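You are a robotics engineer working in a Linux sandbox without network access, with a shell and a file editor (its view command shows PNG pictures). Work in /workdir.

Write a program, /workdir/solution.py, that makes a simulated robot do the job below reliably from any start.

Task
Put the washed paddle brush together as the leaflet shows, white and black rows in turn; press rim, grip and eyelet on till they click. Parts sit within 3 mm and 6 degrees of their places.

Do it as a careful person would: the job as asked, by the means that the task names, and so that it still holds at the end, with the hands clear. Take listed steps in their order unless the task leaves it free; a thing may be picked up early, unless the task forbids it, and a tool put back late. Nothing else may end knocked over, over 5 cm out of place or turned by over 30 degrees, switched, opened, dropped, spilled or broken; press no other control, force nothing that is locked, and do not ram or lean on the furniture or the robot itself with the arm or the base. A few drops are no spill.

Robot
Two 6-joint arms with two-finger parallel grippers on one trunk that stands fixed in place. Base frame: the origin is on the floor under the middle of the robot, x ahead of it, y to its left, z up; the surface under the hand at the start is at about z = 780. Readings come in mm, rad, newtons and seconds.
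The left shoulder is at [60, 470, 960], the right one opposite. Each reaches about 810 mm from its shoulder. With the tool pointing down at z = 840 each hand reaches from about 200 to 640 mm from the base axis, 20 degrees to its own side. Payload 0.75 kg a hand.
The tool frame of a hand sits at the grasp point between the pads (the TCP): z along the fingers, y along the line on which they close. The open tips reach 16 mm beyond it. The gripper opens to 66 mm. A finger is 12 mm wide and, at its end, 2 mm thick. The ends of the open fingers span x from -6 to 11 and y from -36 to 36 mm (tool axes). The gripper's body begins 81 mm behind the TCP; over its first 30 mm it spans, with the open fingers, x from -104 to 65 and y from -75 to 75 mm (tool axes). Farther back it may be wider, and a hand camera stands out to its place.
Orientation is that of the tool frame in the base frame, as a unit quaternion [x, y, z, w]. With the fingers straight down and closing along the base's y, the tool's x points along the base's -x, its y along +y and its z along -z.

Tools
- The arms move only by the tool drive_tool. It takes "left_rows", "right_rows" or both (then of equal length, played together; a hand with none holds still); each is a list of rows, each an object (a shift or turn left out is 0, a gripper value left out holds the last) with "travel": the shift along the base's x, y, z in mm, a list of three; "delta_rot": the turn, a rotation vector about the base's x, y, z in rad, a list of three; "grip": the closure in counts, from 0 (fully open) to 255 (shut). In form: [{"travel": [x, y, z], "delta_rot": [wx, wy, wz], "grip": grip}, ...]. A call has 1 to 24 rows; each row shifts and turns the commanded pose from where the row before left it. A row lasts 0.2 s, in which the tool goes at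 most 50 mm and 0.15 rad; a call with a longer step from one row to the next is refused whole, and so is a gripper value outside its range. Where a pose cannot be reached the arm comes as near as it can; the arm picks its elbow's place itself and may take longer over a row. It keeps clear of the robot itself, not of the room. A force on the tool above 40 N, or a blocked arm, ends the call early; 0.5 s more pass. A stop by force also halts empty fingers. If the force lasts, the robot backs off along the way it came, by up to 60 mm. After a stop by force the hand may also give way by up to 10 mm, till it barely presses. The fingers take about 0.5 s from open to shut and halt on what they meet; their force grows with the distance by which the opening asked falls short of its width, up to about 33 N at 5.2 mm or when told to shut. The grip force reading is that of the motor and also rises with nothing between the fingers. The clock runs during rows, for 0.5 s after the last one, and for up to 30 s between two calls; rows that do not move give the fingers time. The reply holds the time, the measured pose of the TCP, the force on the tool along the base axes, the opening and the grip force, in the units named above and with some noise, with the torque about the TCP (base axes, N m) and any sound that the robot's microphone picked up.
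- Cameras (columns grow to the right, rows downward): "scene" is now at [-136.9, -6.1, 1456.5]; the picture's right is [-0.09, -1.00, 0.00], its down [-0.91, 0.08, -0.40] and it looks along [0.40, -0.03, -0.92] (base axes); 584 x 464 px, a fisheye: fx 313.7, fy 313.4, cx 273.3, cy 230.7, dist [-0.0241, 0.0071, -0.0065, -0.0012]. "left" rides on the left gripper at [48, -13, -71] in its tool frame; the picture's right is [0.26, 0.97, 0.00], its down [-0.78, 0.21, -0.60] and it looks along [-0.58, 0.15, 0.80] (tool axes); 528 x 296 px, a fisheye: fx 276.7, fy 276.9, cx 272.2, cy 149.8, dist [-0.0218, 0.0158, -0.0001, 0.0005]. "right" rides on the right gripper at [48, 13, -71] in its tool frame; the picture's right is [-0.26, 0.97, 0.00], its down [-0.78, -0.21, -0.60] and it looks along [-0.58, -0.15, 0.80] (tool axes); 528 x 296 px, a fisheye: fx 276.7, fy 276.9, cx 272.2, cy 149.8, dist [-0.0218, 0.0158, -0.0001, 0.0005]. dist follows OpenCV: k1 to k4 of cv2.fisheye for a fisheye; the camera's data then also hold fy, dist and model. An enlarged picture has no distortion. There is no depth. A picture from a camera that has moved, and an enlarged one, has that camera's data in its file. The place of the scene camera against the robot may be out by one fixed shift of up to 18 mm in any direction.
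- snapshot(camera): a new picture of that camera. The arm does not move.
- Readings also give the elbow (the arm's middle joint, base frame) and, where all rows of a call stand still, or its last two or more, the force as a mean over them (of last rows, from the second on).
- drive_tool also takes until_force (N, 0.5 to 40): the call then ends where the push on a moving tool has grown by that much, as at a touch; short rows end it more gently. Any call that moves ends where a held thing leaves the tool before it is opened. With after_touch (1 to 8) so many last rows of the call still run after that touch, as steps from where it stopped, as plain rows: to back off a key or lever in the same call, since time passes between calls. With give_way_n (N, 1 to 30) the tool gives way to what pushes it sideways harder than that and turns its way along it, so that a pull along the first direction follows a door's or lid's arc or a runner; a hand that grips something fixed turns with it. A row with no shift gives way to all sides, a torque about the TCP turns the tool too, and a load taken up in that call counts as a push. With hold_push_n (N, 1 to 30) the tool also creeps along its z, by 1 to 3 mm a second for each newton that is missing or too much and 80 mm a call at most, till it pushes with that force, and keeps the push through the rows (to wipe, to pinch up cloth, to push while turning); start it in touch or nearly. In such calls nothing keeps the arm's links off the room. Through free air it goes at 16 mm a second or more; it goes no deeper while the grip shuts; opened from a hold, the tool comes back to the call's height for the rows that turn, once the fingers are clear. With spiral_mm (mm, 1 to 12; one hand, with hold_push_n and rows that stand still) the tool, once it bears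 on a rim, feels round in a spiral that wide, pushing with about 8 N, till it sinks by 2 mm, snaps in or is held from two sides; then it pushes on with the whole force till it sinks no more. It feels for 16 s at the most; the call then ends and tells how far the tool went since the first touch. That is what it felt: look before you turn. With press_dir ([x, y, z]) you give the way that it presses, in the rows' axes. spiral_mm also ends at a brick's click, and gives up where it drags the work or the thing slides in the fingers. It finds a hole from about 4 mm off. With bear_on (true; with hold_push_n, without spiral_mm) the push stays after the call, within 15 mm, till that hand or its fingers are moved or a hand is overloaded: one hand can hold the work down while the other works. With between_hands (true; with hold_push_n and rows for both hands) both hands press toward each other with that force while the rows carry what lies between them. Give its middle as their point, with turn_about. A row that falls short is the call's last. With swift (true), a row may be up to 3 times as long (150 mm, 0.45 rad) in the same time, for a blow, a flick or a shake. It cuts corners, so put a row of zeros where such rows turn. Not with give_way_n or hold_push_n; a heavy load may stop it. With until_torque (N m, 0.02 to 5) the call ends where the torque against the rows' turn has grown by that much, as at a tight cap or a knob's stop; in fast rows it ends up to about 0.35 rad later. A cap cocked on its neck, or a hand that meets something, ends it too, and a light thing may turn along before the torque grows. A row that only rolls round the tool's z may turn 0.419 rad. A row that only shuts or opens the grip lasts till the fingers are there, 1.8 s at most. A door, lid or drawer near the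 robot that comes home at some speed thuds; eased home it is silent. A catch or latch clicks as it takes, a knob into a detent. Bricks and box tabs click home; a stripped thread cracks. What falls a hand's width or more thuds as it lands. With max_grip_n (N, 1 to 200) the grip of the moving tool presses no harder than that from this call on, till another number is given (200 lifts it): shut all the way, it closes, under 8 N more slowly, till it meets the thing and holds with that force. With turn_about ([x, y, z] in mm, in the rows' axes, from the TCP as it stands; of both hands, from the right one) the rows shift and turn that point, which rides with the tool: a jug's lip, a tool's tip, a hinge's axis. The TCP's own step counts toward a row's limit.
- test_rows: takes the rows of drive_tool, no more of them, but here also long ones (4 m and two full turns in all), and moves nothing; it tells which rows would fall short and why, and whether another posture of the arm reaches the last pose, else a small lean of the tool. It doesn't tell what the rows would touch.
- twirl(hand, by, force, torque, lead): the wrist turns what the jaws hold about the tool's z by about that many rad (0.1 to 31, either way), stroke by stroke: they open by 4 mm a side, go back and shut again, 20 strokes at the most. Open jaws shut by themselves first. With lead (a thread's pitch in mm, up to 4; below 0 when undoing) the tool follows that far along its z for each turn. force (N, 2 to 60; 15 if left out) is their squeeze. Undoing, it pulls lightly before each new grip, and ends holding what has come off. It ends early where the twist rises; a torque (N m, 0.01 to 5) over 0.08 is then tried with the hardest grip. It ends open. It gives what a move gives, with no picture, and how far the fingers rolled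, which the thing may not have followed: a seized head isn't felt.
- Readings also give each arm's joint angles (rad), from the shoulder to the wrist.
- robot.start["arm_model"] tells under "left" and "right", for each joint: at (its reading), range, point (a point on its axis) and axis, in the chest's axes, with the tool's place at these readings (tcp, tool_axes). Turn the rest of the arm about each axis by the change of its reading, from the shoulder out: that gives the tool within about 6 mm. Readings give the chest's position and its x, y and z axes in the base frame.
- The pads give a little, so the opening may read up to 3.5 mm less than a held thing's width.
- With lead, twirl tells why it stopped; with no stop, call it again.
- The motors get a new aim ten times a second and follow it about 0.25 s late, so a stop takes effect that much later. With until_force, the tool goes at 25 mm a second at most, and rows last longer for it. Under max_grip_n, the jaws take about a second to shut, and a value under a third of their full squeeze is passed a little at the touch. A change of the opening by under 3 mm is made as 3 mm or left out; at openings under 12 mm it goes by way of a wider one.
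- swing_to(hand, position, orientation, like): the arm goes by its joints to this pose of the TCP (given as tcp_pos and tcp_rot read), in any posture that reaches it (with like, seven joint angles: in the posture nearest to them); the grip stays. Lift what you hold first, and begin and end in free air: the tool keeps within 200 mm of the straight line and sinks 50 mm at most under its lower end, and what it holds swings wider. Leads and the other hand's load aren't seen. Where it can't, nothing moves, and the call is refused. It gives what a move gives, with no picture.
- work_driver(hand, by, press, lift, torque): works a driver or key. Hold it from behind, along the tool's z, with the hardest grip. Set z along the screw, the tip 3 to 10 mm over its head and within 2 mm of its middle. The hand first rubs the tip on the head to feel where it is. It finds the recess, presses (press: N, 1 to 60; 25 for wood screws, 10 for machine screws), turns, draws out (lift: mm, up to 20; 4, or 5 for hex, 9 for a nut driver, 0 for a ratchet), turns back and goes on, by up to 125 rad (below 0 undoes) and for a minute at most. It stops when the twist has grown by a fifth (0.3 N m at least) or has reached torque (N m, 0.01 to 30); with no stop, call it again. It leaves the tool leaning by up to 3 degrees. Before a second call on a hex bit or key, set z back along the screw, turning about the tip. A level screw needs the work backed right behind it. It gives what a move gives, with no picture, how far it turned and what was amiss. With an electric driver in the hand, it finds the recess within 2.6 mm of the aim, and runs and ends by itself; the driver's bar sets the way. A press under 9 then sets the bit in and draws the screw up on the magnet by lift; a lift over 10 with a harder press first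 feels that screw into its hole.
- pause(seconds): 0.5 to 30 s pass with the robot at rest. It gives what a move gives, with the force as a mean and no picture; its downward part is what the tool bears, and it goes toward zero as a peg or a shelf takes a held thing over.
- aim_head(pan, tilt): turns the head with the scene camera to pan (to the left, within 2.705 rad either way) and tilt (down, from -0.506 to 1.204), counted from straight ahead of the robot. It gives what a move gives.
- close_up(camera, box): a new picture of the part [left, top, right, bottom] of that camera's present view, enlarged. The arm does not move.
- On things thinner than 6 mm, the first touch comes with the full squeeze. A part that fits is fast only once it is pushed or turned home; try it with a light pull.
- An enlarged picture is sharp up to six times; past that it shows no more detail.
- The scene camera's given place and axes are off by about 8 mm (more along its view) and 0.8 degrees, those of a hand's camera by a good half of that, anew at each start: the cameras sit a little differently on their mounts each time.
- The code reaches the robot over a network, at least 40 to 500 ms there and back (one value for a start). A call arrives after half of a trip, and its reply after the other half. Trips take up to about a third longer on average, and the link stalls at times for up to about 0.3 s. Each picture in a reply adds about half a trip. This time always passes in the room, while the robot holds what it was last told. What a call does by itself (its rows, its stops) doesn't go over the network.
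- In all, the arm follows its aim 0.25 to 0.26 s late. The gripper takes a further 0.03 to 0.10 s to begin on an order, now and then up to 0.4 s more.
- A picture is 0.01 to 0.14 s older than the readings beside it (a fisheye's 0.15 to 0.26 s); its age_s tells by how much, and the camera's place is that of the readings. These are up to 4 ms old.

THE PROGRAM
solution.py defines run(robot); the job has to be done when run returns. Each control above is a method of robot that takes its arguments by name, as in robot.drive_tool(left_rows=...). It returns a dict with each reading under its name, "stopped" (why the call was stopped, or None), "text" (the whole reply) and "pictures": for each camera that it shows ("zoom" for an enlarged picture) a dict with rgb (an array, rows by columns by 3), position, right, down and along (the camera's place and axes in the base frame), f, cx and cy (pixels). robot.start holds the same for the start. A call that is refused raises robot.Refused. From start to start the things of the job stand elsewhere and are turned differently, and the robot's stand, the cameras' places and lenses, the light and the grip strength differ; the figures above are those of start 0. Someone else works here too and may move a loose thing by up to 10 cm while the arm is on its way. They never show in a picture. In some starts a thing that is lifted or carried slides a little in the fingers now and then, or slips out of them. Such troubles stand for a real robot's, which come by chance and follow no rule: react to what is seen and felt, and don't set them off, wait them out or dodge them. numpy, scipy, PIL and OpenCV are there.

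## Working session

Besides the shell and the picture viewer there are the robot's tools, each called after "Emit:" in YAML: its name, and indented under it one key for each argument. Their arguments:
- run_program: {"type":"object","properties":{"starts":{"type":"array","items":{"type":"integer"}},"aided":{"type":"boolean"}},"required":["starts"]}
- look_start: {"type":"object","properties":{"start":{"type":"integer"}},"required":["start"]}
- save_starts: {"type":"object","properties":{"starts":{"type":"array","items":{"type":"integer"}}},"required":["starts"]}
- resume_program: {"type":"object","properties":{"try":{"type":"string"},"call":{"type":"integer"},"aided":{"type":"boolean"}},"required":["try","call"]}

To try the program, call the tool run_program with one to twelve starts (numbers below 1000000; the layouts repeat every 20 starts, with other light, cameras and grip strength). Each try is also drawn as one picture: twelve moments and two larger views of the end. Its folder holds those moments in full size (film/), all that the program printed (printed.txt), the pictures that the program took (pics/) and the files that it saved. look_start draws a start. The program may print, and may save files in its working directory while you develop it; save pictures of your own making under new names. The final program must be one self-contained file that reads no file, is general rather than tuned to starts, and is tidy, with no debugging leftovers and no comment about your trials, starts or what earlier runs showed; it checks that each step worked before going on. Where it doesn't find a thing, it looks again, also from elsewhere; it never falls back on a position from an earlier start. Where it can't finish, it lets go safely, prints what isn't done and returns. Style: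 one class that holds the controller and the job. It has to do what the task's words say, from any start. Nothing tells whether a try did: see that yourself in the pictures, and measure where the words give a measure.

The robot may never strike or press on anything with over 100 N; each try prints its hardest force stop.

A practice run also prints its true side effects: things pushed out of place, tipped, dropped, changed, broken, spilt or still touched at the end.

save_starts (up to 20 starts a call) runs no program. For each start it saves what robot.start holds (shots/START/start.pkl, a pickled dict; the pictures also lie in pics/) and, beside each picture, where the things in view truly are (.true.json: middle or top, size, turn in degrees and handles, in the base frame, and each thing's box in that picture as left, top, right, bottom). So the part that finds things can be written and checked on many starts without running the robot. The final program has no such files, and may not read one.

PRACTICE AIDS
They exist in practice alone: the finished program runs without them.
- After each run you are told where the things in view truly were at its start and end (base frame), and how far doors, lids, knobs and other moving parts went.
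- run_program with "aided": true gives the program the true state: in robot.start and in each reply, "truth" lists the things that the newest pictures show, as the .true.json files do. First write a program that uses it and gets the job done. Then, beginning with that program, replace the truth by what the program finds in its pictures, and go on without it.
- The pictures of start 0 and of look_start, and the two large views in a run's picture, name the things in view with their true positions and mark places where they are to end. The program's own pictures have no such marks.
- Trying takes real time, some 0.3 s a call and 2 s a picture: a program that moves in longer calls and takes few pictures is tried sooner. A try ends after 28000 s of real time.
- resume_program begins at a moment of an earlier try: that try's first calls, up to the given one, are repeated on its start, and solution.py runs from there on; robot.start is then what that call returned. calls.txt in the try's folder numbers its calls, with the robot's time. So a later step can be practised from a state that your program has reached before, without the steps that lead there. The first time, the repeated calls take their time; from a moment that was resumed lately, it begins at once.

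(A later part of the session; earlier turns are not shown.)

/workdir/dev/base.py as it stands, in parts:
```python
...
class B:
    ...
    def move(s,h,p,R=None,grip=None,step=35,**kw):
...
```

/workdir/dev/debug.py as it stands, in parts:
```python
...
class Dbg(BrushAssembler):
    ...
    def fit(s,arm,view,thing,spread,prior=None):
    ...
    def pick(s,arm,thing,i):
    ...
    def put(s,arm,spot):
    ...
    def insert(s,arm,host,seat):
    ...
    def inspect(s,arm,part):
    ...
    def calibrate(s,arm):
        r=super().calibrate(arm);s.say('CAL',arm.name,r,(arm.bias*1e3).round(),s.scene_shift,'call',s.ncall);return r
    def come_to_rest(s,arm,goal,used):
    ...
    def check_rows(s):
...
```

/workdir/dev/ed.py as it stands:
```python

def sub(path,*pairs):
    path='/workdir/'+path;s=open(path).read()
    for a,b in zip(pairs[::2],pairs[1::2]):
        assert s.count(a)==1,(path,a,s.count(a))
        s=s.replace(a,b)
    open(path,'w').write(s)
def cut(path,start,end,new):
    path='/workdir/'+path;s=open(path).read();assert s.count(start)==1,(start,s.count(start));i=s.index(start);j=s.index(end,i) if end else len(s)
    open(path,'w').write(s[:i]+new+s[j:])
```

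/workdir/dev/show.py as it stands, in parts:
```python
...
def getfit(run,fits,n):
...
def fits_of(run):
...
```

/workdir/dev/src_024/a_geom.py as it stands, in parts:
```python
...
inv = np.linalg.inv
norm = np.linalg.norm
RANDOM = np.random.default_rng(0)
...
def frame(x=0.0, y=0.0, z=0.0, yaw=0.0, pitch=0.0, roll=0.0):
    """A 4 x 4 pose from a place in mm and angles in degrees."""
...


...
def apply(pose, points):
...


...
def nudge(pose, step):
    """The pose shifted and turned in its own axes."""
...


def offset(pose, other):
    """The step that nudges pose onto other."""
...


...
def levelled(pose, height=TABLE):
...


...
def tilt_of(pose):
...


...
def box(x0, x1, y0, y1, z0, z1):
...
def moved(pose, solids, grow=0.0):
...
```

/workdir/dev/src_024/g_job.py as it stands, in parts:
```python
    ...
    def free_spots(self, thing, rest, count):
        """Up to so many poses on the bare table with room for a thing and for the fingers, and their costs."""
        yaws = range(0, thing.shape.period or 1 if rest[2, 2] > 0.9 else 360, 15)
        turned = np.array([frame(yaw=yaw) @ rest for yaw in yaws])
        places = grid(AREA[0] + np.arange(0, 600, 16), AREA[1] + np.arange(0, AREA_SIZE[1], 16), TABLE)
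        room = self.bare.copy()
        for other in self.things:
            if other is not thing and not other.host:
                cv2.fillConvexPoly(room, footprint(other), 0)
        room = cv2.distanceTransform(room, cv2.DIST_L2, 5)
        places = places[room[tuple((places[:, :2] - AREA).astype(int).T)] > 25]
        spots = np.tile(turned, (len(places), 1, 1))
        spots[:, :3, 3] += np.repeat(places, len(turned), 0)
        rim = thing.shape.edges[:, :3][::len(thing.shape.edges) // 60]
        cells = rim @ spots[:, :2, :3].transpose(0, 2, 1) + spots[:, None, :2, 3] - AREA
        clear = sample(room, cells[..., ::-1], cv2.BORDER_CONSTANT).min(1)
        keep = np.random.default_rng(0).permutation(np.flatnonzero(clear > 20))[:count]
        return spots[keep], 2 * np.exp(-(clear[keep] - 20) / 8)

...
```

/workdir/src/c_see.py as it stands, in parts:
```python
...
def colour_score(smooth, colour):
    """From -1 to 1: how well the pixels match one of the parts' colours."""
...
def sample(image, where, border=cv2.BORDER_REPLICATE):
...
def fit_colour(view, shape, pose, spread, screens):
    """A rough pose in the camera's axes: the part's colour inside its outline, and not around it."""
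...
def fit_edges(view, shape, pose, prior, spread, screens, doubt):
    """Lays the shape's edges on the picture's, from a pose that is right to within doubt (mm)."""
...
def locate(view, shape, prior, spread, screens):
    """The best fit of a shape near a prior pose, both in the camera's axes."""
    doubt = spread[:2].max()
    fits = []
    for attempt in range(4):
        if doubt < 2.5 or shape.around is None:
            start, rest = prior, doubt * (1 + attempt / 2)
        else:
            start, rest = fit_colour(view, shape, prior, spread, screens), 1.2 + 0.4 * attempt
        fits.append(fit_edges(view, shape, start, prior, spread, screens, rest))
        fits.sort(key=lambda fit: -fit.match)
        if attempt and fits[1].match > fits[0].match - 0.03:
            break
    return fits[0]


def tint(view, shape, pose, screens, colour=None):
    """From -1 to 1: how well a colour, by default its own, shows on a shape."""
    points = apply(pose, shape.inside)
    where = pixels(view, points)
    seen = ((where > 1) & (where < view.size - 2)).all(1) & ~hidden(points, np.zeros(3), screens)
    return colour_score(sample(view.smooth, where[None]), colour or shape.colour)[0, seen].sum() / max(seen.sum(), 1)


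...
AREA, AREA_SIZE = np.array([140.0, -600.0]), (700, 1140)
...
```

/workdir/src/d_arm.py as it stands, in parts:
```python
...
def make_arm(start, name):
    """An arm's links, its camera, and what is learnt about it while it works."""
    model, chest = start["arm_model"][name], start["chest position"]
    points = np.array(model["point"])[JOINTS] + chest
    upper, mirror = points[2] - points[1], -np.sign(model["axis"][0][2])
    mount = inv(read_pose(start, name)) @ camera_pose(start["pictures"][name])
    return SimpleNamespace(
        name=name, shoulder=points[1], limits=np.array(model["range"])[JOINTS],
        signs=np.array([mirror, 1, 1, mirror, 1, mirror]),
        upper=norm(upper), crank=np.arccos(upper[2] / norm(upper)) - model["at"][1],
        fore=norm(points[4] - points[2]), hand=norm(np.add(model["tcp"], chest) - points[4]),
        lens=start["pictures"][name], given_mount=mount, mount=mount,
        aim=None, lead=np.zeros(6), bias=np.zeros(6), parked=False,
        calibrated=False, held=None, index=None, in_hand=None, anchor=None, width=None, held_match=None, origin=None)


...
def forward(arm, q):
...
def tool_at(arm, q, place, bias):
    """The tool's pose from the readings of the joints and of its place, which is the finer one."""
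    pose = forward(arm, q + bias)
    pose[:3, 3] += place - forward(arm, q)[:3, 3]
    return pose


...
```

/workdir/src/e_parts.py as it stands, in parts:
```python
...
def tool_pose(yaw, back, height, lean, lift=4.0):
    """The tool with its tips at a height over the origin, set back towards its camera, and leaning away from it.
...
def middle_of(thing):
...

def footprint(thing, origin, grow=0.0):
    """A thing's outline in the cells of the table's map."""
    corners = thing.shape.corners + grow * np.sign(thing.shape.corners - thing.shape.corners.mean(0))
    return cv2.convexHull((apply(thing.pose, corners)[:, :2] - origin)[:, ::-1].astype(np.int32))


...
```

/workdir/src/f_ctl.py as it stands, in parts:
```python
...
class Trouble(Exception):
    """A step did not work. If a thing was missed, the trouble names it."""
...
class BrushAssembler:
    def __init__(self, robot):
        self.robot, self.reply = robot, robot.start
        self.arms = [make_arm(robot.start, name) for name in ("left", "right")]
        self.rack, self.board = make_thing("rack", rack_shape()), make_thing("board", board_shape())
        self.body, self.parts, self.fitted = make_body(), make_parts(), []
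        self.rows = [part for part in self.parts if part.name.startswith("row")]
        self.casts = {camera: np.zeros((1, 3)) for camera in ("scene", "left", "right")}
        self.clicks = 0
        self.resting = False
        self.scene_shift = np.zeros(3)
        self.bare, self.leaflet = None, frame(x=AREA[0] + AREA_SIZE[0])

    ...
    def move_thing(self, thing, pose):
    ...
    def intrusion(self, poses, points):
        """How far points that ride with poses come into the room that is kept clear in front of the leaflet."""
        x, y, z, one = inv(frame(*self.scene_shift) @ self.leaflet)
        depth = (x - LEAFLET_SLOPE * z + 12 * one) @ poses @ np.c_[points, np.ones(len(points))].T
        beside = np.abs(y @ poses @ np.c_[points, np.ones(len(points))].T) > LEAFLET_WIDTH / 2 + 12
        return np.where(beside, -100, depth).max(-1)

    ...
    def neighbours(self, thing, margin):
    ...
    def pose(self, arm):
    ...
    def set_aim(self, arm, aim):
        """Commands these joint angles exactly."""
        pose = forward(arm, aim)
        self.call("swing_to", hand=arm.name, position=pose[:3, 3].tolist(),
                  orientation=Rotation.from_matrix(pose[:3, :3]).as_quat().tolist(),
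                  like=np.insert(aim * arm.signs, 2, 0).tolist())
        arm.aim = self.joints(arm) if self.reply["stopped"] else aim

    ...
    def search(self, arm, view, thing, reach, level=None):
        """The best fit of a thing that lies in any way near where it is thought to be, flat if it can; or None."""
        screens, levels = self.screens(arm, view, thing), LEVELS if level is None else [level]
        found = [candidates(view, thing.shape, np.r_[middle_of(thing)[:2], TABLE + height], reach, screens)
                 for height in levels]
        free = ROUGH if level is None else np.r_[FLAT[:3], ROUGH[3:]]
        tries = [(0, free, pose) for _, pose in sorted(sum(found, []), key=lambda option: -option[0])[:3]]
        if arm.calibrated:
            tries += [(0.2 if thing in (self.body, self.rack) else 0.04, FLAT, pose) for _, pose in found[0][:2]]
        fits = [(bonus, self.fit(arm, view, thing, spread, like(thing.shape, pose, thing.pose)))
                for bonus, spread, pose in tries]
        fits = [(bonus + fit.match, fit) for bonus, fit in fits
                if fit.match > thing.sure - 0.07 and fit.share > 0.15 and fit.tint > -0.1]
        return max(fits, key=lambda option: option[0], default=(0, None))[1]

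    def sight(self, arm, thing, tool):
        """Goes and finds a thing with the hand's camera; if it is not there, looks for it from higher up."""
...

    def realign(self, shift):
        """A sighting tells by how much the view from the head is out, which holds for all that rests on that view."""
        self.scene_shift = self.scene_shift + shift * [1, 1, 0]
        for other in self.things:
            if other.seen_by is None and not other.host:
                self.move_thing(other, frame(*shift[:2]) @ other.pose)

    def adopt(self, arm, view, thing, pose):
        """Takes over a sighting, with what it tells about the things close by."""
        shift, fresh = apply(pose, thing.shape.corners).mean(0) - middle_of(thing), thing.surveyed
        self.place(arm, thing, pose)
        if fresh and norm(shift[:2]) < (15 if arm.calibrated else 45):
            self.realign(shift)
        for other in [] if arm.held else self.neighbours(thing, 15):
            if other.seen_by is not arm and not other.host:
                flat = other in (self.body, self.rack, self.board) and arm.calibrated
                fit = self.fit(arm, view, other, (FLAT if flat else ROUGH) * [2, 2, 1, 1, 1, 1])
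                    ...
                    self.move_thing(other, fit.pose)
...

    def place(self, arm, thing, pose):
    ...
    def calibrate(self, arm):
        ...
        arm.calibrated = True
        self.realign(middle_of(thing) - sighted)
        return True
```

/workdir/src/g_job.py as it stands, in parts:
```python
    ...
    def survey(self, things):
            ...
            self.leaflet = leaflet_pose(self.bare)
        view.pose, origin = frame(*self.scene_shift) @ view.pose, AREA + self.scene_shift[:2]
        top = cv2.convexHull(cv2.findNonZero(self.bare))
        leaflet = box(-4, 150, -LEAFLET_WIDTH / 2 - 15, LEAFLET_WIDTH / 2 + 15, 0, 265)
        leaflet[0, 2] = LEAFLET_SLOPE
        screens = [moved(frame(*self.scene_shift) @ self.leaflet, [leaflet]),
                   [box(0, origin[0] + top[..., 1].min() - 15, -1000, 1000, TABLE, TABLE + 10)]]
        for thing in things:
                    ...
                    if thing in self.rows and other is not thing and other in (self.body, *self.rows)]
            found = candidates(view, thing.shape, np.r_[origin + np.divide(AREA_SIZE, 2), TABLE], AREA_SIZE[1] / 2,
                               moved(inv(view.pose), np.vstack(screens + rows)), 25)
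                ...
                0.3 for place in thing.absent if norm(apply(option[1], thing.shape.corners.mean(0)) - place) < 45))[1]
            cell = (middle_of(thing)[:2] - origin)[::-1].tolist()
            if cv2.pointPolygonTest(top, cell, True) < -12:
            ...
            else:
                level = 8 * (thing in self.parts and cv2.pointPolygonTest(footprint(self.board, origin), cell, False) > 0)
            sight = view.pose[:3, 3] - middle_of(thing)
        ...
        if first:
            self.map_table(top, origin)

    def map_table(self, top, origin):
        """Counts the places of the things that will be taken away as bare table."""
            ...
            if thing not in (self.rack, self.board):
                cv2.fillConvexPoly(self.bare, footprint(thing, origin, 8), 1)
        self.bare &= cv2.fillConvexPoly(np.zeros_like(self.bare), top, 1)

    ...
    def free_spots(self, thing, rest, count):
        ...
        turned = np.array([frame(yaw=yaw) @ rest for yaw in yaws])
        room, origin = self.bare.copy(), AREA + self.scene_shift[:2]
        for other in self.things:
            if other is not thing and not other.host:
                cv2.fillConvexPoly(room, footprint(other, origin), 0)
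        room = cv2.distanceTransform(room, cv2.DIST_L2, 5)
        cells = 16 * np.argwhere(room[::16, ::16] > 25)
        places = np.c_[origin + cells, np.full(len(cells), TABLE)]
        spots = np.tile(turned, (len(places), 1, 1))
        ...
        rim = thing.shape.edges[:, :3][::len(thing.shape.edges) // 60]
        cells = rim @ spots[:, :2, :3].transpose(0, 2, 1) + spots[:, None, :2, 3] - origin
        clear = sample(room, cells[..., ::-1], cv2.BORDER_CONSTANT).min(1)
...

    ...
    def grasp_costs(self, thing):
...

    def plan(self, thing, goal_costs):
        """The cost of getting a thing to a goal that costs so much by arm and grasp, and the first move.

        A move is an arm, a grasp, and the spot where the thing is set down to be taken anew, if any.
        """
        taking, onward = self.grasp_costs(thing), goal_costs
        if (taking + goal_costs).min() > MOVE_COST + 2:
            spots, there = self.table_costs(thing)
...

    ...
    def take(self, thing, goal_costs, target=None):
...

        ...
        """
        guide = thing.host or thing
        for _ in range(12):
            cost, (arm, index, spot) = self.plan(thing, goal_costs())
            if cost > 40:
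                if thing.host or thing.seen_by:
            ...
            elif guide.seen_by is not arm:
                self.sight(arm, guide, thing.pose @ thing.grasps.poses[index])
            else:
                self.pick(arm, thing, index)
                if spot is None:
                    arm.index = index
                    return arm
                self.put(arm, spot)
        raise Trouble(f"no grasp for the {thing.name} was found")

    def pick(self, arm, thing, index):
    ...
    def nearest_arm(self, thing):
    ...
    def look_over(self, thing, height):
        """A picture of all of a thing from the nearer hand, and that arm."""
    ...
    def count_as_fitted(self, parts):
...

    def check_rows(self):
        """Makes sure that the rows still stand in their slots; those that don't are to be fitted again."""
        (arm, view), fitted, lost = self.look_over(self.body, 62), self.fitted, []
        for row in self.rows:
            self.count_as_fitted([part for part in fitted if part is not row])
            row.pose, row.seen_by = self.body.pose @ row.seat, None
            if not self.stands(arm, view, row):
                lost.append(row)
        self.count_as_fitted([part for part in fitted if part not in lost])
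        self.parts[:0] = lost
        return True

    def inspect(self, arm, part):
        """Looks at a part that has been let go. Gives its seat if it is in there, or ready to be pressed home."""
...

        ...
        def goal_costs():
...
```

View /workdir/v/a.png

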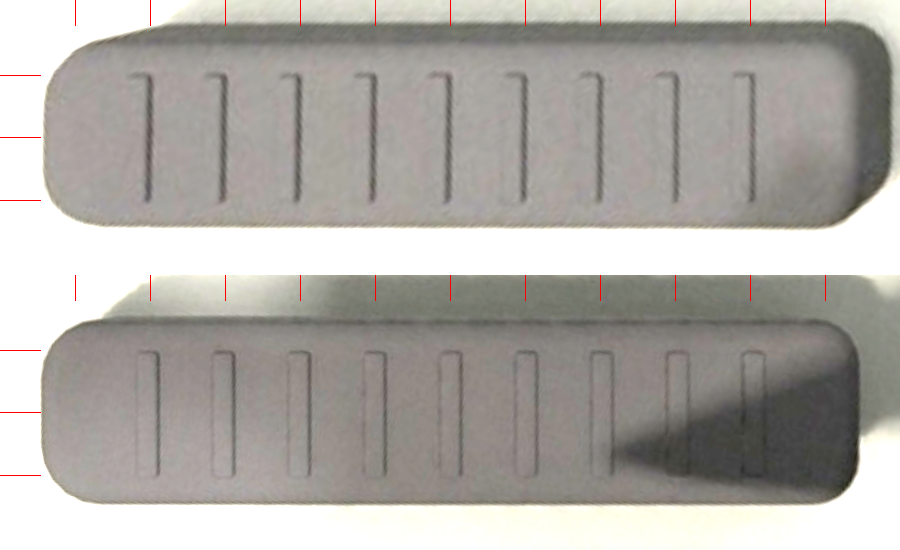

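```bash
cd /workdir/dev; cat > t15.py <<'EOF'
from show import *
import glob,os
def locate2(view, shape, prior, spread, screens):
    doubt = spread[:2].max()
    fits = [fit_edges(view, shape, prior, prior, spread, screens, 0.5)]
    for attempt in range(4):
        if doubt < 2.5 or shape.around is None:
            start, rest = prior, doubt * (1 + attempt / 2)
        else:
            start, rest = fit_colour(view, shape, prior, spread, screens), 1.2 + 0.4 * attempt
        fits.append(fit_edges(view, shape, start, prior, spread, screens, rest))
        fits.sort(key=lambda fit: -fit.match)
        if attempt and fits[1].match > fits[0].match - 0.03 and fits[0].match>.7:
            break
    return fits[0]
name=sys.argv[1]
for run in sorted(os.path.basename(p) for p in glob.glob('/workdir/runs/026_*')+glob.glob('/workdir/runs/024_*')):
    try:F=fits_of(run)
    except Exception:continue
    for d in F:
        if d['name']==name and d['who']=='refit' and d['match']<.7:
            v,_=getfit(run,F,d['n']);sh=d['shape'];a=(v,sh,d['prior'],d['spread'],d['screens'].astype(float))
            f=locate2(*a)
            ms=[fit_edges(v,sh,nudge(d['prior'],RANDOM.normal(size=6)*d['spread']),d['prior'],d['spread'],a[-1],.8) for _ in range(12)]
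            b=max(ms,key=lambda f:f.match)
            print(run,d['n'],'%.2f %.2f %.2f'%(d['match'],f.match,b.match),offset(d['prior'],d['pose'])[:3].round(1),offset(d['prior'],f.pose)[:3].round(1),offset(d['prior'],b.pose)[:3].round(1))
EOF
python3 t15.py grip; python3 t15.py eyelet; python3 t15.py cushion; python3 t15.py rim
```

```text
024_start7 219 0.68 0.68 0.77 [-0.1  0.2  0.8] [-0.1  0.2  0.8] [0.6 0.2 0.7]
024_start9 242 0.70 0.69 0.70 [-0.5 -0.7 -0.4] [-0.4 -0.7 -0.3] [-0.5 -0.7 -0.4]
024_start9 243 0.63 0.63 0.63 [ 0.2 -0.  -0. ] [ 0.2 -0.   0. ] [ 0.2 -0.   0. ]
026_start13 223 0.69 0.70 0.70 [1.2 0.9 1. ] [1.2 0.9 1. ] [1.2 0.9 1. ]
026_start13 244 0.39 0.84 0.84 [ 1.3 -3.5  0.4] [1.2 0.5 1.9] [1.2 0.5 1.9]
026_start13 260 0.38 0.52 0.54 [-6.9 -2.2 -0.7] [-8.5  1.5 -0.3] [-4.5  1.4  0.4]
026_start13 276 0.60 0.61 0.61 [-3.2  1.3  0.2] [-3.2  1.3  0.3] [-3.2  1.3  0.3]Traceback (most recent call last):
  File "/workdir/dev/t15.py", line 23, in <module>
    f=locate2(*a)
  File "/workdir/dev/t15.py", line 5, in locate2
    fits = [fit_edges(view, shape, prior, prior, spread, screens, 0.5)]
            ~~~~~~~~~^^^^^^^^^^^^^^^^^^^^^^^^^^^^^^^^^^^^^^^^^^^^^^^^^
  File "/workdir/src/c_see.py", line 165, in fit_edges
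    profile = edge_profiles(view, shape, pose, screens, reach, stride)
  File "/workdir/src/c_see.py", line 132, in edge_profiles
    colour = colour_score(levels, shape.colour)
  File "/workdir/src/c_see.py", line 40, in colour_score
    if " or " in colour:
       ^^^^^^^^^^^^^^^^
TypeError: argument of type 'NoneType' is not iterable
```

```bash
cd /workdir/dev; cat > t16.py <<'EOF'
from show import *
exec(open('t15.py').read().split('name=sys.argv')[0])
run='026_start13';F=fits_of(run)
for d in F:
    if d['name']=='grip' and d['who']=='search' and 243<d['n']<282:
        v,_=getfit(run,F,d['n']);sh=d['shape'];a=(v,sh,d['prior'],d['spread'],d['screens'].astype(float))
        f=locate2(*a);P=v.pose@f.pose;Q=v.pose@d['prior']
        print(d['n'],d['view'],'%.2f %.2f'%(d['match'],f.match),Q[:3,3].round(),P[:3,3].round(),'%.0f'%tilt_of(P))
EOF
python3 t16.py
```

```text
245 127 0.59 0.86 [377. -31. 788.] [375. -30. 781.] 1
246 127 0.68 0.69 [377. -28. 796.] [376. -27. 807.] 9
247 127 0.68 0.89 [377. -31. 780.] [375. -31. 779.] 2
248 127 0.54 0.86 [377. -31. 780.] [375. -31. 781.] 0
249 127 0.46 0.50 [371. -13. 780.] [378. -28. 780.] 0
250 128 0.80 0.80 [377. -29. 780.] [375. -31. 778.] 4
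251 128 0.74 0.74 [378. -24. 788.] [376. -25. 785.] 10
252 128 0.81 0.81 [381. -18. 796.] [377. -22. 790.] 13
253 128 0.60 0.59 [377. -29. 780.] [376. -29. 780.] 0
254 128 0.59 0.60 [375. -19. 780.] [377. -28. 781.] 0
255 128 0.74 0.74 [378. -25. 786.] [376. -25. 786.] 11
256 128 0.74 0.74 [376. -15. 786.] [376. -24. 786.] 11
257 128 0.73 0.73 [381. -35. 786.] [376. -26. 785.] 10
258 128 0.51 0.52 [378. -25. 786.] [378. -24. 786.] 0
259 128 0.54 0.55 [376. -15. 786.] [378. -23. 787.] 0
261 130 0.70 0.82 [377. -29. 788.] [376. -30. 782.] 1
262 130 0.66 0.71 [378. -28. 796.] [379. -25. 808.] 1
263 130 0.61 0.84 [377. -29. 780.] [376. -30. 782.] 1
264 130 0.49 0.85 [377. -29. 780.] [376. -30. 780.] 0
265 130 0.48 0.69 [375. -19. 780.] [373. -21. 780.] 0
266 131 0.54 0.72 [379. -25. 788.] [376. -26. 784.] 9
267 131 0.79 0.83 [377. -30. 780.] [375. -31. 778.] 4
268 131 0.61 0.62 [381. -19. 796.] [382. -20. 797.] 10
269 131 0.66 0.66 [377. -30. 780.] [376. -30. 780.] 0
270 131 0.60 0.60 [375. -20. 780.] [376. -29. 781.] 0
271 131 0.71 0.53 [380. -24. 790.] [379. -23. 790.] 4
272 131 0.49 0.49 [378. -14. 790.] [379. -21. 791.] 2
273 131 0.73 0.73 [382. -34. 790.] [377. -24. 789.] 13
274 131 0.45 0.45 [380. -24. 790.] [380. -23. 790.] 0
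275 131 0.42 0.42 [378. -14. 790.] [379. -21. 791.] 0
277 133 0.75 0.75 [380. -30. 788.] [382. -27. 798.] 9
278 133 0.66 0.72 [381. -28. 796.] [382. -27. 799.] 8
279 133 0.44 0.85 [377. -30. 780.] [375. -31. 778.] 1
280 133 0.76 0.76 [377. -30. 780.] [376. -31. 779.] 0
281 133 0.71 0.71 [376. -21. 780.] [376. -30. 780.] 0
```

```bash
cd /workdir; cp -r src dev/src_026; cat > /tmp/e.py <<'EOF'
import sys;sys.path.insert(0,'dev')
from ed import *
sub('src/c_see.py','''    doubt = spread[:2].max()
    fits = []
    for attempt in range(4):''','''    doubt = spread[:2].max()
    fits = [fit_edges(view, shape, prior, prior, spread, screens, 0.5)]
    for attempt in range(4):''',
'''        if attempt and fits[1].match > fits[0].match - 0.03:
            break''','''        if fits[1].match > fits[0].match - 0.03 and (attempt or fits[0].match > 0.7):
            break''',
'''def tint(view, shape, pose, screens, colour=None):
    """From -1 to 1: how well a colour, by default its own, shows on a shape."""''','''def tint(view, shape, pose, screens, colour=None, unseen=0.0):
    """From -1 to 1: how well a colour, by default its own, shows on a shape."""''',
'''    return colour_score(sample(view.smooth, where[None]), colour or shape.colour)[0, seen].sum() / max(seen.sum(), 1)''',
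'''    return colour_score(sample(view.smooth, where[None]), colour or shape.colour)[0, seen].mean() if seen.any() else unseen''')
sub('src/d_arm.py','''        aim=None, lead=np.zeros(6), bias=np.zeros(6), parked=False,''','''        aim=None, lead=np.zeros(6), bias=np.zeros(6), shift=np.zeros(3), parked=False,''',
'''    pose[:3, 3] += place - forward(arm, q)[:3, 3]''','''    pose[:3, 3] += place + arm.shift - forward(arm, q)[:3, 3]''')
sub('src/e_parts.py','''def footprint(thing, origin, grow=0.0):''','''def footprint(thing, grow=0.0):''','''[:, :2] - origin)[:, ::-1]''','''[:, :2] - AREA)[:, ::-1]''')
sub('src/f_ctl.py','''        self.scene_shift = np.zeros(3)
''','','''inv(frame(*self.scene_shift) @ self.leaflet)''','''inv(self.leaflet)''',
'''position=pose[:3, 3].tolist(),''','''position=(pose[:3, 3] - arm.shift).tolist(),''',
'''        fits = [(bonus + fit.match, fit) for bonus, fit in fits
                if fit.match > thing.sure - 0.07 and fit.share > 0.15 and fit.tint > -0.1]''',
'''        taken = ([self.body.pose @ row.seat for row in self.rows if row in self.fitted]
                 + [row.pose for row in self.rows if row.host]) if thing in self.rows else []
        fits = [(bonus + fit.match, fit) for bonus, fit in fits
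                if fit.match > thing.sure - 0.07 and fit.share > 0.15 and fit.tint > -0.1
                and all(norm(offset(pose, fit.pose)[:3] / [30, 7, 9]) > 1 for pose in taken)]''',
'''        self.realign(middle_of(thing) - sighted)''','''        self.realign(arm, middle_of(thing) - sighted)''')
cut('src/f_ctl.py','    def realign(self, shift):','        for other in [] if arm.held else self.neighbours(thing, 15):','''    def realign(self, arm, shift):
        """Makes an arm agree with the view from the head, from which its sightings are out by a shift."""
        back = frame(*-shift[:2])
        arm.shift, arm.shoulder = apply(back, arm.shift), apply(back, arm.shoulder)
        for thing in self.things:
            if thing.seen_by is arm and not thing.host:
                self.move_thing(thing, back @ thing.pose)

    def adopt(self, arm, view, thing, pose):
        """Takes over a sighting, with what it tells about the arm and about the things close by."""
        shift, fresh = (apply(pose, thing.shape.corners).mean(0) - middle_of(thing)) * [1, 1, 0], thing.surveyed
        self.place(arm, thing, pose)
        if fresh and (norm(shift) < (15 if arm.calibrated else 45) or norm(arm.shift - shift) < norm(arm.shift) - 15):
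            self.realign(arm, shift)
            view.pose = frame(*-shift) @ view.pose
''')
sub('src/g_job.py','''        view.pose, origin = frame(*self.scene_shift) @ view.pose, AREA + self.scene_shift[:2]
''','','''        screens = [moved(frame(*self.scene_shift) @ self.leaflet, [leaflet]),
                   [box(0, origin[0] + top''','''        screens = [moved(self.leaflet, [leaflet]),
                   [box(0, AREA[0] + top''','np.r_[origin + np.divide','np.r_[AREA + np.divide','[:2] - origin)[::-1].tolist()','[:2] - AREA)[::-1].tolist()',
'footprint(self.board, origin)','footprint(self.board)','self.map_table(top, origin)','self.map_table(top)','def map_table(self, top, origin)','def map_table(self, top)',
'footprint(thing, origin, 8)','footprint(thing, 8)','''        room, origin = self.bare.copy(), AREA + self.scene_shift[:2]''','''        room = self.bare.copy()''',
'footprint(other, origin)','footprint(other)','np.c_[origin + cells','np.c_[AREA + cells','spots[:, None, :2, 3] - origin','spots[:, None, :2, 3] - AREA',
'''    def plan(self, thing, goal_costs):
        """The cost of getting a thing to a goal that costs so much by arm and grasp, and the first move.

        A move is an arm, a grasp, and the spot where the thing is set down to be taken anew, if any.
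        """
        taking, onward = self.grasp_costs(thing), goal_costs
''','''    def plan(self, thing, goal_costs, change_cost):
        """The cost of getting a thing to a goal that costs so much by arm and grasp, and the first move.

        A move is an arm, a grasp, and the spot where the thing is set down to be taken anew, if any.
        It costs more to take the thing with an arm that has not seen it.
        """
        taking, onward = self.grasp_costs(thing), goal_costs
        taking += [[change_cost * (arm is not (thing.host or thing).seen_by)] for arm in self.arms]
''','''        for _ in range(12):
            cost, (arm, index, spot) = self.plan(thing, goal_costs())
''','''        changes = 0
        for _ in range(12):
            cost, (arm, index, spot) = self.plan(thing, goal_costs(), 1.5 * changes)
''','''                self.sight(arm, guide, thing.pose @ thing.grasps.poses[index])
            else:
''','''                self.sight(arm, guide, thing.pose @ thing.grasps.poses[index])
                changes += 1
            else:
''','''                self.put(arm, spot)
        raise Trouble(f"no grasp''','''                self.put(arm, spot)
                changes = 0
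        raise Trouble(f"no grasp''')
cut('src/g_job.py','    def check_rows(self):','    def inspect(self','''    def check_rows(self):
        """Makes sure that no slot shows the red of the cushion; a row that has left its slot is fitted again."""
        arm, view = self.look_over(self.body, 62)
        screens, brush = self.screens(arm, view, self.body), inv(view.pose) @ self.body.pose
        lost = [row for row in self.rows if tint(view, row.shape, brush @ row.seat, screens, "red", -1) > -0.4]
        for row in lost:
            row.pose, row.seen_by = self.body.pose @ row.seat, None
        self.count_as_fitted([part for part in self.fitted if part not in lost])
        self.parts[:0] = lost
        return True

''')
sub('dev/debug.py','s.scene_shift','arm.shift')
EOF
python3 /tmp/e.py; grep -n "scene_shift\|origin" src/*.py dev/t4.py dev/t11.py | cut -c1-150; cat build.sh; ./build.sh dev/debug.py; python3 -c "import solution"
```

```text
src/b_shapes.py:41:    """The origin lies under the middle of the tray, and the handle points along -x."""
src/c_see.py:239:    """How a shape at the origin shows in a top view's edge field and colour score, when seen along sight."""
src/d_arm.py:27:        calibrated=False, held=None, index=None, in_hand=None, anchor=None, width=None, held_match=None, origin=None)
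src/d_arm.py:59:    _, origins, axes = chain(arm, q)
src/d_arm.py:60:    return np.hstack([np.cross(axes, point - origins), axes]).T
src/d_arm.py:105:    origins = chain(arm, q)[1]
src/d_arm.py:106:    load = np.hypot(*(origins[3] - origins[0])[:2]) / 400
src/e_parts.py:21:    """The tool with its tips at a height over the origin, set back towards its camera, and leaning away from it.
src/g_job.py:211:        arm.held, arm.held_match, arm.width, arm.origin = thing, None, width, (thing.host, thing.seat, thing.pose)
src/g_job.py:425:        part, (host, seat, pose) = arm.held, arm.origin
dev/t4.py:6:    b.bare,b.leaflet,P,tr,sh=pickle.load(open('/tmp/sv%d.pkl'%n,'rb'));b.scene_shift=np.r_[np.subtract(tr['body']['centre'][:2],apply(P['b
dev/t4.py:11:        elif t not in b.rows:t.pose=frame(*b.scene_shift)@t.pose
#!/bin/bash
cd /workdir; cat src/[a-y]_*.py "$@" > solution.py; python3 -m py_compile solution.py
```

```bash
cd /workdir; cat > /tmp/e.py <<'EOF'
import sys;sys.path.insert(0,'dev')
from ed import *
sub('src/g_job.py','''        It costs more to take the thing with an arm that has not seen it.
''','''        It costs more to bring in an arm that is parked.
''','''[[change_cost * (arm is not (thing.host or thing).seen_by)] for arm in self.arms]''','''[[change_cost * arm.parked] for arm in self.arms]''')
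cut('src/g_job.py','        guide = thing.host or thing\n        changes = 0','        raise Trouble(f"no grasp','''        guide, looks = thing.host or thing, 0
        for _ in range(14):
            cost, (arm, index, spot) = self.plan(thing, goal_costs(), 0.5 * looks ** 2)
            looks += 1
            if cost > 40:
                if thing.host or thing.seen_by:
                    return None
                self.sight(self.nearest_arm(thing), guide, levelled(thing.pose) @ tool_pose(0, 0, 0, 10))
            elif target and spot is None and target.seen_by is not arm:
                self.sight(arm, target, target.pose @ tool_pose(0, 0, 0, 10))
            elif guide.seen_by is not arm:
                self.sight(arm, guide, thing.pose @ thing.grasps.poses[index])
            else:
                self.pick(arm, thing, index)
                if spot is None:
                    arm.index = index
                    return arm
                self.put(arm, spot)
                looks = 0
''')
EOF
python3 /tmp/e.py; ./build.sh dev/debug.py; python3 -c "import solution"
```

```text
(no output)
```

Emit:
run_program:
  starts: [10,12,19,11,6,17]
  aided: true

```text
start 10: the program ran to its end; ended at 174 s after 84 calls; force stops 0; side effects: none; picture: runs/027_start10/film.png
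truly, at the start (base frame, mm): paddle brush body middle [503.0, 37.0, 785.0], turned -86.0 degrees; pin row middle [413.0, 316.0, 803.0], turned -93.0 degrees; bristle row middle [408.0, 208.0, 802.0], turned -93.0 degrees; pin row middle [412.0, 289.0, 803.0], turned -93.0 degrees; bristle row middle [407.0, 181.0, 802.0], turned -93.0 degrees; pin row middle [411.0, 262.0, 803.0], turned -93.0 degrees; bristle row middle [406.0, 154.0, 802.0], turned -93.0 degrees; pin row middle [409.0, 235.0, 803.0], turned -93.0 degrees; slotted cushion middle [561.0, -76.0, 790.0], turned -28.0 degrees; brush rim middle [468.0, -235.0, 793.0], turned -90.0 degrees; handle grip middle [378.0, -280.0, 794.0], turned -86.0 degrees; hanging eyelet middle [579.0, -414.0, 765.0], turned -24.0 degrees; brush parts board middle [480.0, -235.0, 787.0], turned -90.0 degrees; drying rack middle [409.0, 235.0, 788.0], turned -93.0 degrees
truly, at the end (base frame, mm): paddle brush body middle [503.0, 37.0, 785.0], turned -86.0 degrees; pin row middle [413.0, 316.0, 803.0], turned -93.0 degrees; bristle row middle [408.0, 208.0, 802.0], turned -93.0 degrees; pin row middle [412.0, 289.0, 803.0], turned -93.0 degrees; bristle row middle [407.0, 181.0, 802.0], turned -93.0 degrees; pin row middle [411.0, 262.0, 803.0], turned -93.0 degrees; bristle row middle [406.0, 154.0, 802.0], turned -93.0 degrees; pin row middle [409.0, 235.0, 803.0], turned -93.0 degrees; slotted cushion middle [561.0, -76.0, 790.0], turned -28.0 degrees; brush rim middle [468.0, -235.0, 793.0], turned -90.0 degrees; handle grip middle [378.0, -280.0, 794.0], turned -86.0 degrees; hanging eyelet middle [579.0, -414.0, 765.0], turned -24.0 degrees; brush parts board middle [480.0, -235.0, 787.0], turned -90.0 degrees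; brush leaflet middle [766.0, -79.0, 913.0], turned -93.0 degrees; drying rack middle [409.0, 235.0, 788.0], turned -93.0 degrees; sideboard top drawer middle [492.0, 403.0, 640.0], slid to 0.0 (shut 0.0, open 400.0)
truly, parts that move: sideboard top drawer slides from 0 (shut) to 400 (open) mm: 0 at the start, 0 to 0 on the way, 0 at the end
p:293: error: (-215:Assertion failed) ksize.width > 0 && ksize.width % 2 == 1 && ksize.height > 0 && ksize.height % 2 == 1 in function 'createGaussianKernels'

start 12: the program ran to its end; ended at 1502 s after 928 calls; force stops 0; side effects: none; picture: runs/027_start12/film.png
truly, at the start (base frame, mm): paddle brush body middle [548.0, -60.0, 785.0], turned -106.0 degrees; pin row middle [499.0, 274.0, 803.0], turned -101.0 degrees; bristle row middle [477.0, 168.0, 802.0], turned -101.0 degrees; pin row middle [493.0, 248.0, 803.0], turned -101.0 degrees; bristle row middle [472.0, 142.0, 802.0], turned -101.0 degrees; pin row middle [488.0, 221.0, 803.0], turned -101.0 degrees; bristle row middle [467.0, 115.0, 802.0], turned -101.0 degrees; pin row middle [483.0, 195.0, 803.0], turned -101.0 degrees; slotted cushion middle [454.0, -128.0, 789.0], turned 131.0 degrees; brush rim middle [518.0, -285.0, 793.0], turned -90.0 degrees; handle grip middle [752.0, -362.0, 786.0], turned 160.0 degrees; hanging eyelet middle [379.0, -365.0, 788.0], turned 178.0 degrees; drying rack middle [483.0, 195.0, 788.0], turned -101.0 degrees; brush parts board middle [530.0, -285.0, 787.0], turned -90.0 degrees
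truly, at the end (base frame, mm): paddle brush body middle [487.0, 425.0, 785.0], turned 49.0 degrees; pin row middle [501.0, 441.0, 799.0], turned -131.0 degrees; bristle row middle [510.0, 451.0, 798.0], turned -131.0 degrees; pin row middle [518.0, 461.0, 799.0], turned -131.0 degrees; bristle row middle [527.0, 470.0, 798.0], turned 49.0 degrees; pin row middle [536.0, 480.0, 799.0], turned 49.0 degrees; bristle row middle [544.0, 490.0, 798.0], turned 49.0 degrees; pin row middle [553.0, 500.0, 799.0], turned 49.0 degrees; slotted cushion middle [527.0, 471.0, 789.0], turned -131.0 degrees; brush rim middle [527.0, 471.0, 792.0], turned 49.0 degrees; handle grip middle [457.0, 390.0, 793.0], turned -131.0 degrees; hanging eyelet middle [423.0, 349.0, 789.0], turned -108.0 degrees; brush parts board middle [529.0, -285.0, 787.0], turned -90.0 degrees; tail comb middle [395.0, -670.0, 759.0], turned -82.0 degrees; drying rack middle [480.0, 196.0, 788.0], turned -101.0 degrees; sideboard top drawer middle [542.0, 352.0, 640.0], slid to 0.0 (shut 0.0, open 400.0)
truly, parts that move: sideboard top drawer slides from 0 (shut) to 400 (open) mm: 0 at the start, 0 to 0 on the way, 0 at the end; sideboard right door turns from 0 (shut) to 88 (open) degrees: 0 at the start, 0 to 0 on the way, 0 at the end
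done 2.0

start 19: the program ran to its end; ended at 1711 s after 904 calls; force stops 0; side effects: none; picture: runs/027_start19/film.png
truly, at the start (base frame, mm): paddle brush body middle [590.0, -27.0, 785.0], turned -108.0 degrees; pin row middle [423.0, 263.0, 803.0], turned -87.0 degrees; bristle row middle [428.0, 155.0, 802.0], turned -87.0 degrees; pin row middle [424.0, 236.0, 803.0], turned -87.0 degrees; bristle row middle [430.0, 128.0, 802.0], turned -87.0 degrees; pin row middle [426.0, 209.0, 803.0], turned -87.0 degrees; bristle row middle [431.0, 101.0, 802.0], turned -87.0 degrees; pin row middle [427.0, 182.0, 803.0], turned -87.0 degrees; slotted cushion middle [602.0, -291.0, 793.0], turned -86.0 degrees; brush rim middle [512.0, -297.0, 793.0], turned -86.0 degrees; handle grip middle [558.0, -128.0, 793.0], turned -9.0 degrees; hanging eyelet middle [502.0, -36.0, 788.0], turned -86.0 degrees; drying rack middle [427.0, 182.0, 788.0], turned -87.0 degrees; brush parts board middle [524.0, -296.0, 787.0], turned -86.0 degrees
truly, at the end (base frame, mm): paddle brush body middle [478.0, 415.0, 785.0], turned 46.0 degrees; pin row middle [492.0, 430.0, 799.0], turned -134.0 degrees; bristle row middle [501.0, 440.0, 798.0], turned -134.0 degrees; pin row middle [510.0, 449.0, 799.0], turned -134.0 degrees; bristle row middle [519.0, 458.0, 798.0], turned -134.0 degrees; pin row middle [529.0, 468.0, 799.0], turned -134.0 degrees; bristle row middle [538.0, 477.0, 798.0], turned 46.0 degrees; pin row middle [547.0, 486.0, 799.0], turned -134.0 degrees; brush rim middle [511.0, -298.0, 793.0], turned -86.0 degrees; handle grip middle [437.0, -142.0, 786.0], turned -45.0 degrees; hanging eyelet middle [502.0, -36.0, 788.0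], turned -86.0 degrees; drying rack middle [427.0, 183.0, 788.0], turned -88.0 degrees; brush parts board middle [525.0, -296.0, 787.0], turned -86.0 degrees; tail comb middle [395.0, -670.0, 759.0], turned -82.0 degrees; sideboard top drawer middle [542.0, 352.0, 640.0], slid to 0.0 (shut 0.0, open 400.0); sideboard right door middle [352.0, -116.0, 459.0], turned to 0.0 degrees (shut 0.0, open 88.0)
truly, parts that move: sideboard top drawer slides from 0 (shut) to 400 (open) mm: 0 at the start, 0 to 0 on the way, 0 at the end; sideboard right door turns from 0 (shut) to 88 (open) degrees: 0 at the start, 0 to 0 on the way, 0 at the end
990 s: the row 2 was not found
1105 s: the row 2 was not found
1191 s: the row 2 was not found
1271 s: the row 2 was not found
1336 s: the row 2 was not found
1398 s: the row 2 was not found
1489 s: the row 2 was not found
1571 s: the row 2 was not found
1650 s: the row 2 was not found
1711 s: the row 2 was not found
^^^^^^^^^^^^^
  File "solution.py", line 1418, in sight
    raise Trouble(f"the {thing.name} was not found", thing)
<run_path>.Trouble: the row 2 was not found

start 11: the program ran to its end; ended at 1366 s after 958 calls; force stops 0; side effects: none; picture: runs/027_start11/film.png
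truly, at the start (base frame, mm): paddle brush body middle [467.0, -75.0, 785.0], turned -88.0 degrees; pin row middle [354.0, 209.0, 803.0], turned -101.0 degrees; bristle row middle [333.0, 103.0, 802.0], turned -101.0 degrees; pin row middle [349.0, 182.0, 803.0], turned -101.0 degrees; bristle row middle [328.0, 76.0, 802.0], turned -101.0 degrees; pin row middle [343.0, 156.0, 803.0], turned -101.0 degrees; bristle row middle [323.0, 50.0, 802.0], turned -101.0 degrees; pin row middle [338.0, 129.0, 803.0], turned -101.0 degrees; slotted cushion middle [520.0, 18.0, 785.0], turned -107.0 degrees; brush rim middle [417.0, -331.0, 793.0], turned -91.0 degrees; handle grip middle [534.0, -122.0, 786.0], turned -72.0 degrees; drying rack middle [338.0, 129.0, 788.0], turned -101.0 degrees; brush parts board middle [429.0, -331.0, 787.0], turned -91.0 degrees; brush leaflet middle [690.0, -120.0, 913.0], turned -95.0 degrees
truly, at the end (base frame, mm): paddle brush body middle [311.0, -115.0, 785.0], turned 89.0 degrees; pin row middle [312.0, -93.0, 799.0], turned -91.0 degrees; bristle row middle [311.0, -80.0, 798.0], turned -91.0 degrees; pin row middle [312.0, -68.0, 799.0], turned -90.0 degrees; bristle row middle [312.0, -55.0, 798.0], turned -91.0 degrees; pin row middle [312.0, -41.0, 799.0], turned -91.0 degrees; bristle row middle [312.0, -28.0, 798.0], turned -91.0 degrees; pin row middle [313.0, -15.0, 799.0], turned -91.0 degrees; slotted cushion middle [312.0, -55.0, 789.0], turned -91.0 degrees; brush rim middle [312.0, -55.0, 792.0], turned -91.0 degrees; handle grip middle [310.0, -162.0, 793.0], turned -91.0 degrees; hanging eyelet middle [309.0, -215.0, 789.0], turned -62.0 degrees; brush parts board middle [429.0, -331.0, 787.0], turned -91.0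 degrees; drying rack middle [338.0, 130.0, 788.0], turned -100.0 degrees; tail comb middle [295.0, -720.0, 759.0], turned -82.0 degrees; sideboard top drawer middle [442.0, 302.0, 640.0], slid to 0.0 (shut 0.0, open 400.0)
truly, parts that move: sideboard top drawer slides from 0 (shut) to 400 (open) mm: 0 at the start, 0 to 0 on the way, 0 at the end; sideboard right door turns from 0 (shut) to 88 (open) degrees: 0 at the start, 0 to 0 on the way, 0 at the end
done 2.7

start 6: the program ran to its end; ended at 4960 s after 3457 calls; force stops 0; side effects: none; picture: runs/027_start6/film.png
truly, at the start (base frame, mm): paddle brush body middle [510.0, 55.0, 785.0], turned -90.0 degrees; pin row middle [378.0, 377.0, 803.0], turned -84.0 degrees; bristle row middle [389.0, 269.0, 802.0], turned -84.0 degrees; pin row middle [381.0, 350.0, 803.0], turned -84.0 degrees; bristle row middle [391.0, 242.0, 802.0], turned -84.0 degrees; pin row middle [383.0, 323.0, 803.0], turned -84.0 degrees; bristle row middle [394.0, 215.0, 802.0], turned -84.0 degrees; pin row middle [386.0, 296.0, 803.0], turned -84.0 degrees; slotted cushion middle [425.0, 104.0, 785.0], turned 103.0 degrees; brush rim middle [468.0, -188.0, 793.0], turned -91.0 degrees; handle grip middle [581.0, -73.0, 786.0], turned 18.0 degrees; hanging eyelet middle [583.0, 91.0, 788.0], turned -122.0 degrees; drying rack middle [386.0, 296.0, 788.0], turned -84.0 degrees; brush parts board middle [480.0, -188.0, 787.0], turned -91.0 degrees; hairbrush middle [674.0, 340.0, 796.0], turned 1.0 degrees; hairbrush middle [663.0, 486.0, 796.0], turned 9.0 degrees
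truly, at the end (base frame, mm): paddle brush body middle [340.0, 16.0, 785.0], turned -79.0 degrees; pin row middle [344.0, -5.0, 799.0], turned -79.0 degrees; bristle row middle [347.0, -18.0, 798.0], turned -79.0 degrees; pin row middle [350.0, -38.0, 805.0], turned 100.0 degrees; bristle row middle [352.0, -43.0, 798.0], turned -79.0 degrees; pin row middle [354.0, -56.0, 799.0], turned -78.0 degrees; bristle row middle [357.0, -69.0, 798.0], turned -78.0 degrees; pin row middle [359.0, -81.0, 799.0], turned 102.0 degrees; slotted cushion middle [352.0, -43.0, 789.0], turned 101.0 degrees; brush rim middle [468.0, -188.0, 793.0], turned -91.0 degrees; handle grip middle [581.0, -73.0, 786.0], turned 18.0 degrees; brush parts board middle [480.0, -188.0, 787.0], turned -91.0 degrees; brush leaflet middle [762.0, 4.0, 913.0], turned -97.0 degrees; drying rack middle [387.0, 295.0, 788.0], turned -85.0 degrees; sideboard top drawer middle [492.0, 452.0, 640.0], slid to 0.0 (shut 0.0, open 400.0)
truly, parts that move: sideboard top drawer slides from 0 (shut) to 400 (open) mm: 0 at the start, 0 to 0 on the way, 0 at the end; sideboard right door turns from 0 (shut) to 88 (open) degrees: 0 at the start, 0 to 0 on the way, 0 at the end
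288 s: the cushion has moved
1336 s: the row 4 does not go in
1780 s: the row 4 does not go in
2096 s: the row 4 does not go in
2465 s: the row 4 does not go in
2855 s: the row 4 does not go in
3192 s: the row 4 does not go in
3629 s: the row 4 does not go in
3995 s: the row 4 does not go in
4426 s: the row 3 was not found
4534 s: the row 3 was not found
4625 s: the row 3 was not found
4724 s: the row 3 was not found
4808 s: the row 3 was not found
4895 s: the row 3 was not found
^^^^^^^^^^^^^^^^^^^^^
  File "solution.py", line 1930, in persist
    raise trouble or Trouble("it cannot be reached")
<run_path>.Trouble: it cannot be reached

start 17: the program ran to its end; ended at 1284 s after 871 calls; force stops 0; side effects: none; picture: runs/027_start17/film.png
truly, at the start (base frame, mm): paddle brush body middle [458.0, -37.0, 785.0], turned -91.0 degrees; pin row middle [368.0, 259.0, 803.0], turned -102.0 degrees; bristle row middle [345.0, 153.0, 802.0], turned -102.0 degrees; pin row middle [362.0, 232.0, 803.0], turned -102.0 degrees; bristle row middle [340.0, 126.0, 802.0], turned -102.0 degrees; pin row middle [357.0, 206.0, 803.0], turned -102.0 degrees; bristle row middle [334.0, 100.0, 802.0], turned -102.0 degrees; pin row middle [351.0, 179.0, 803.0], turned -102.0 degrees; slotted cushion middle [504.0, -65.0, 790.0], turned -119.0 degrees; brush rim middle [415.0, -273.0, 793.0], turned -93.0 degrees; handle grip middle [300.0, -238.0, 792.0], turned 164.0 degrees; hanging eyelet middle [475.0, -301.0, 796.0], turned 119.0 degrees; drying rack middle [351.0, 179.0, 788.0], turned -102.0 degrees; brush parts board middle [427.0, -274.0, 787.0], turned -93.0 degrees; brush leaflet middle [693.0, -132.0, 913.0], turned -96.0 degrees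; hairbrush middle [624.0, 240.0, 796.0], turned 1.0 degrees
truly, at the end (base frame, mm): paddle brush body middle [301.0, -65.0, 785.0], turned 90.0 degrees; pin row middle [301.0, -43.0, 799.0], turned -91.0 degrees; bristle row middle [301.0, -30.0, 798.0], turned -91.0 degrees; pin row middle [301.0, -17.0, 799.0], turned 90.0 degrees; bristle row middle [302.0, -4.0, 798.0], turned 90.0 degrees; pin row middle [302.0, 9.0, 799.0], turned -91.0 degrees; bristle row middle [301.0, 22.0, 798.0], turned -91.0 degrees; pin row middle [302.0, 35.0, 799.0], turned 90.0 degrees; slotted cushion middle [301.0, -4.0, 789.0], turned -91.0 degrees; brush rim middle [301.0, -5.0, 792.0], turned 89.0 degrees; handle grip middle [301.0, -112.0, 793.0], turned 90.0 degrees; hanging eyelet middle [300.0, -165.0, 789.0], turned 90.0 degrees; brush parts board middle [427.0, -274.0, 787.0], turned -93.0 degrees; drying rack middle [350.0, 180.0, 788.0], turned -102.0 degrees; tail comb middle [295.0, -670.0, 759.0], turned -82.0 degrees; sideboard top drawer middle [442.0, 352.0, 640.0], slid to 0.0 (shut 0.0, open 400.0)
truly, parts that move: sideboard top drawer slides from 0 (shut) to 400 (open) mm: 0 at the start, 0 to 0 on the way, 0 at the end; sideboard right door turns from 0 (shut) to 88 (open) degrees: 0 at the start, 0 to 0 on the way, 0 at the end
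done 2.0
```

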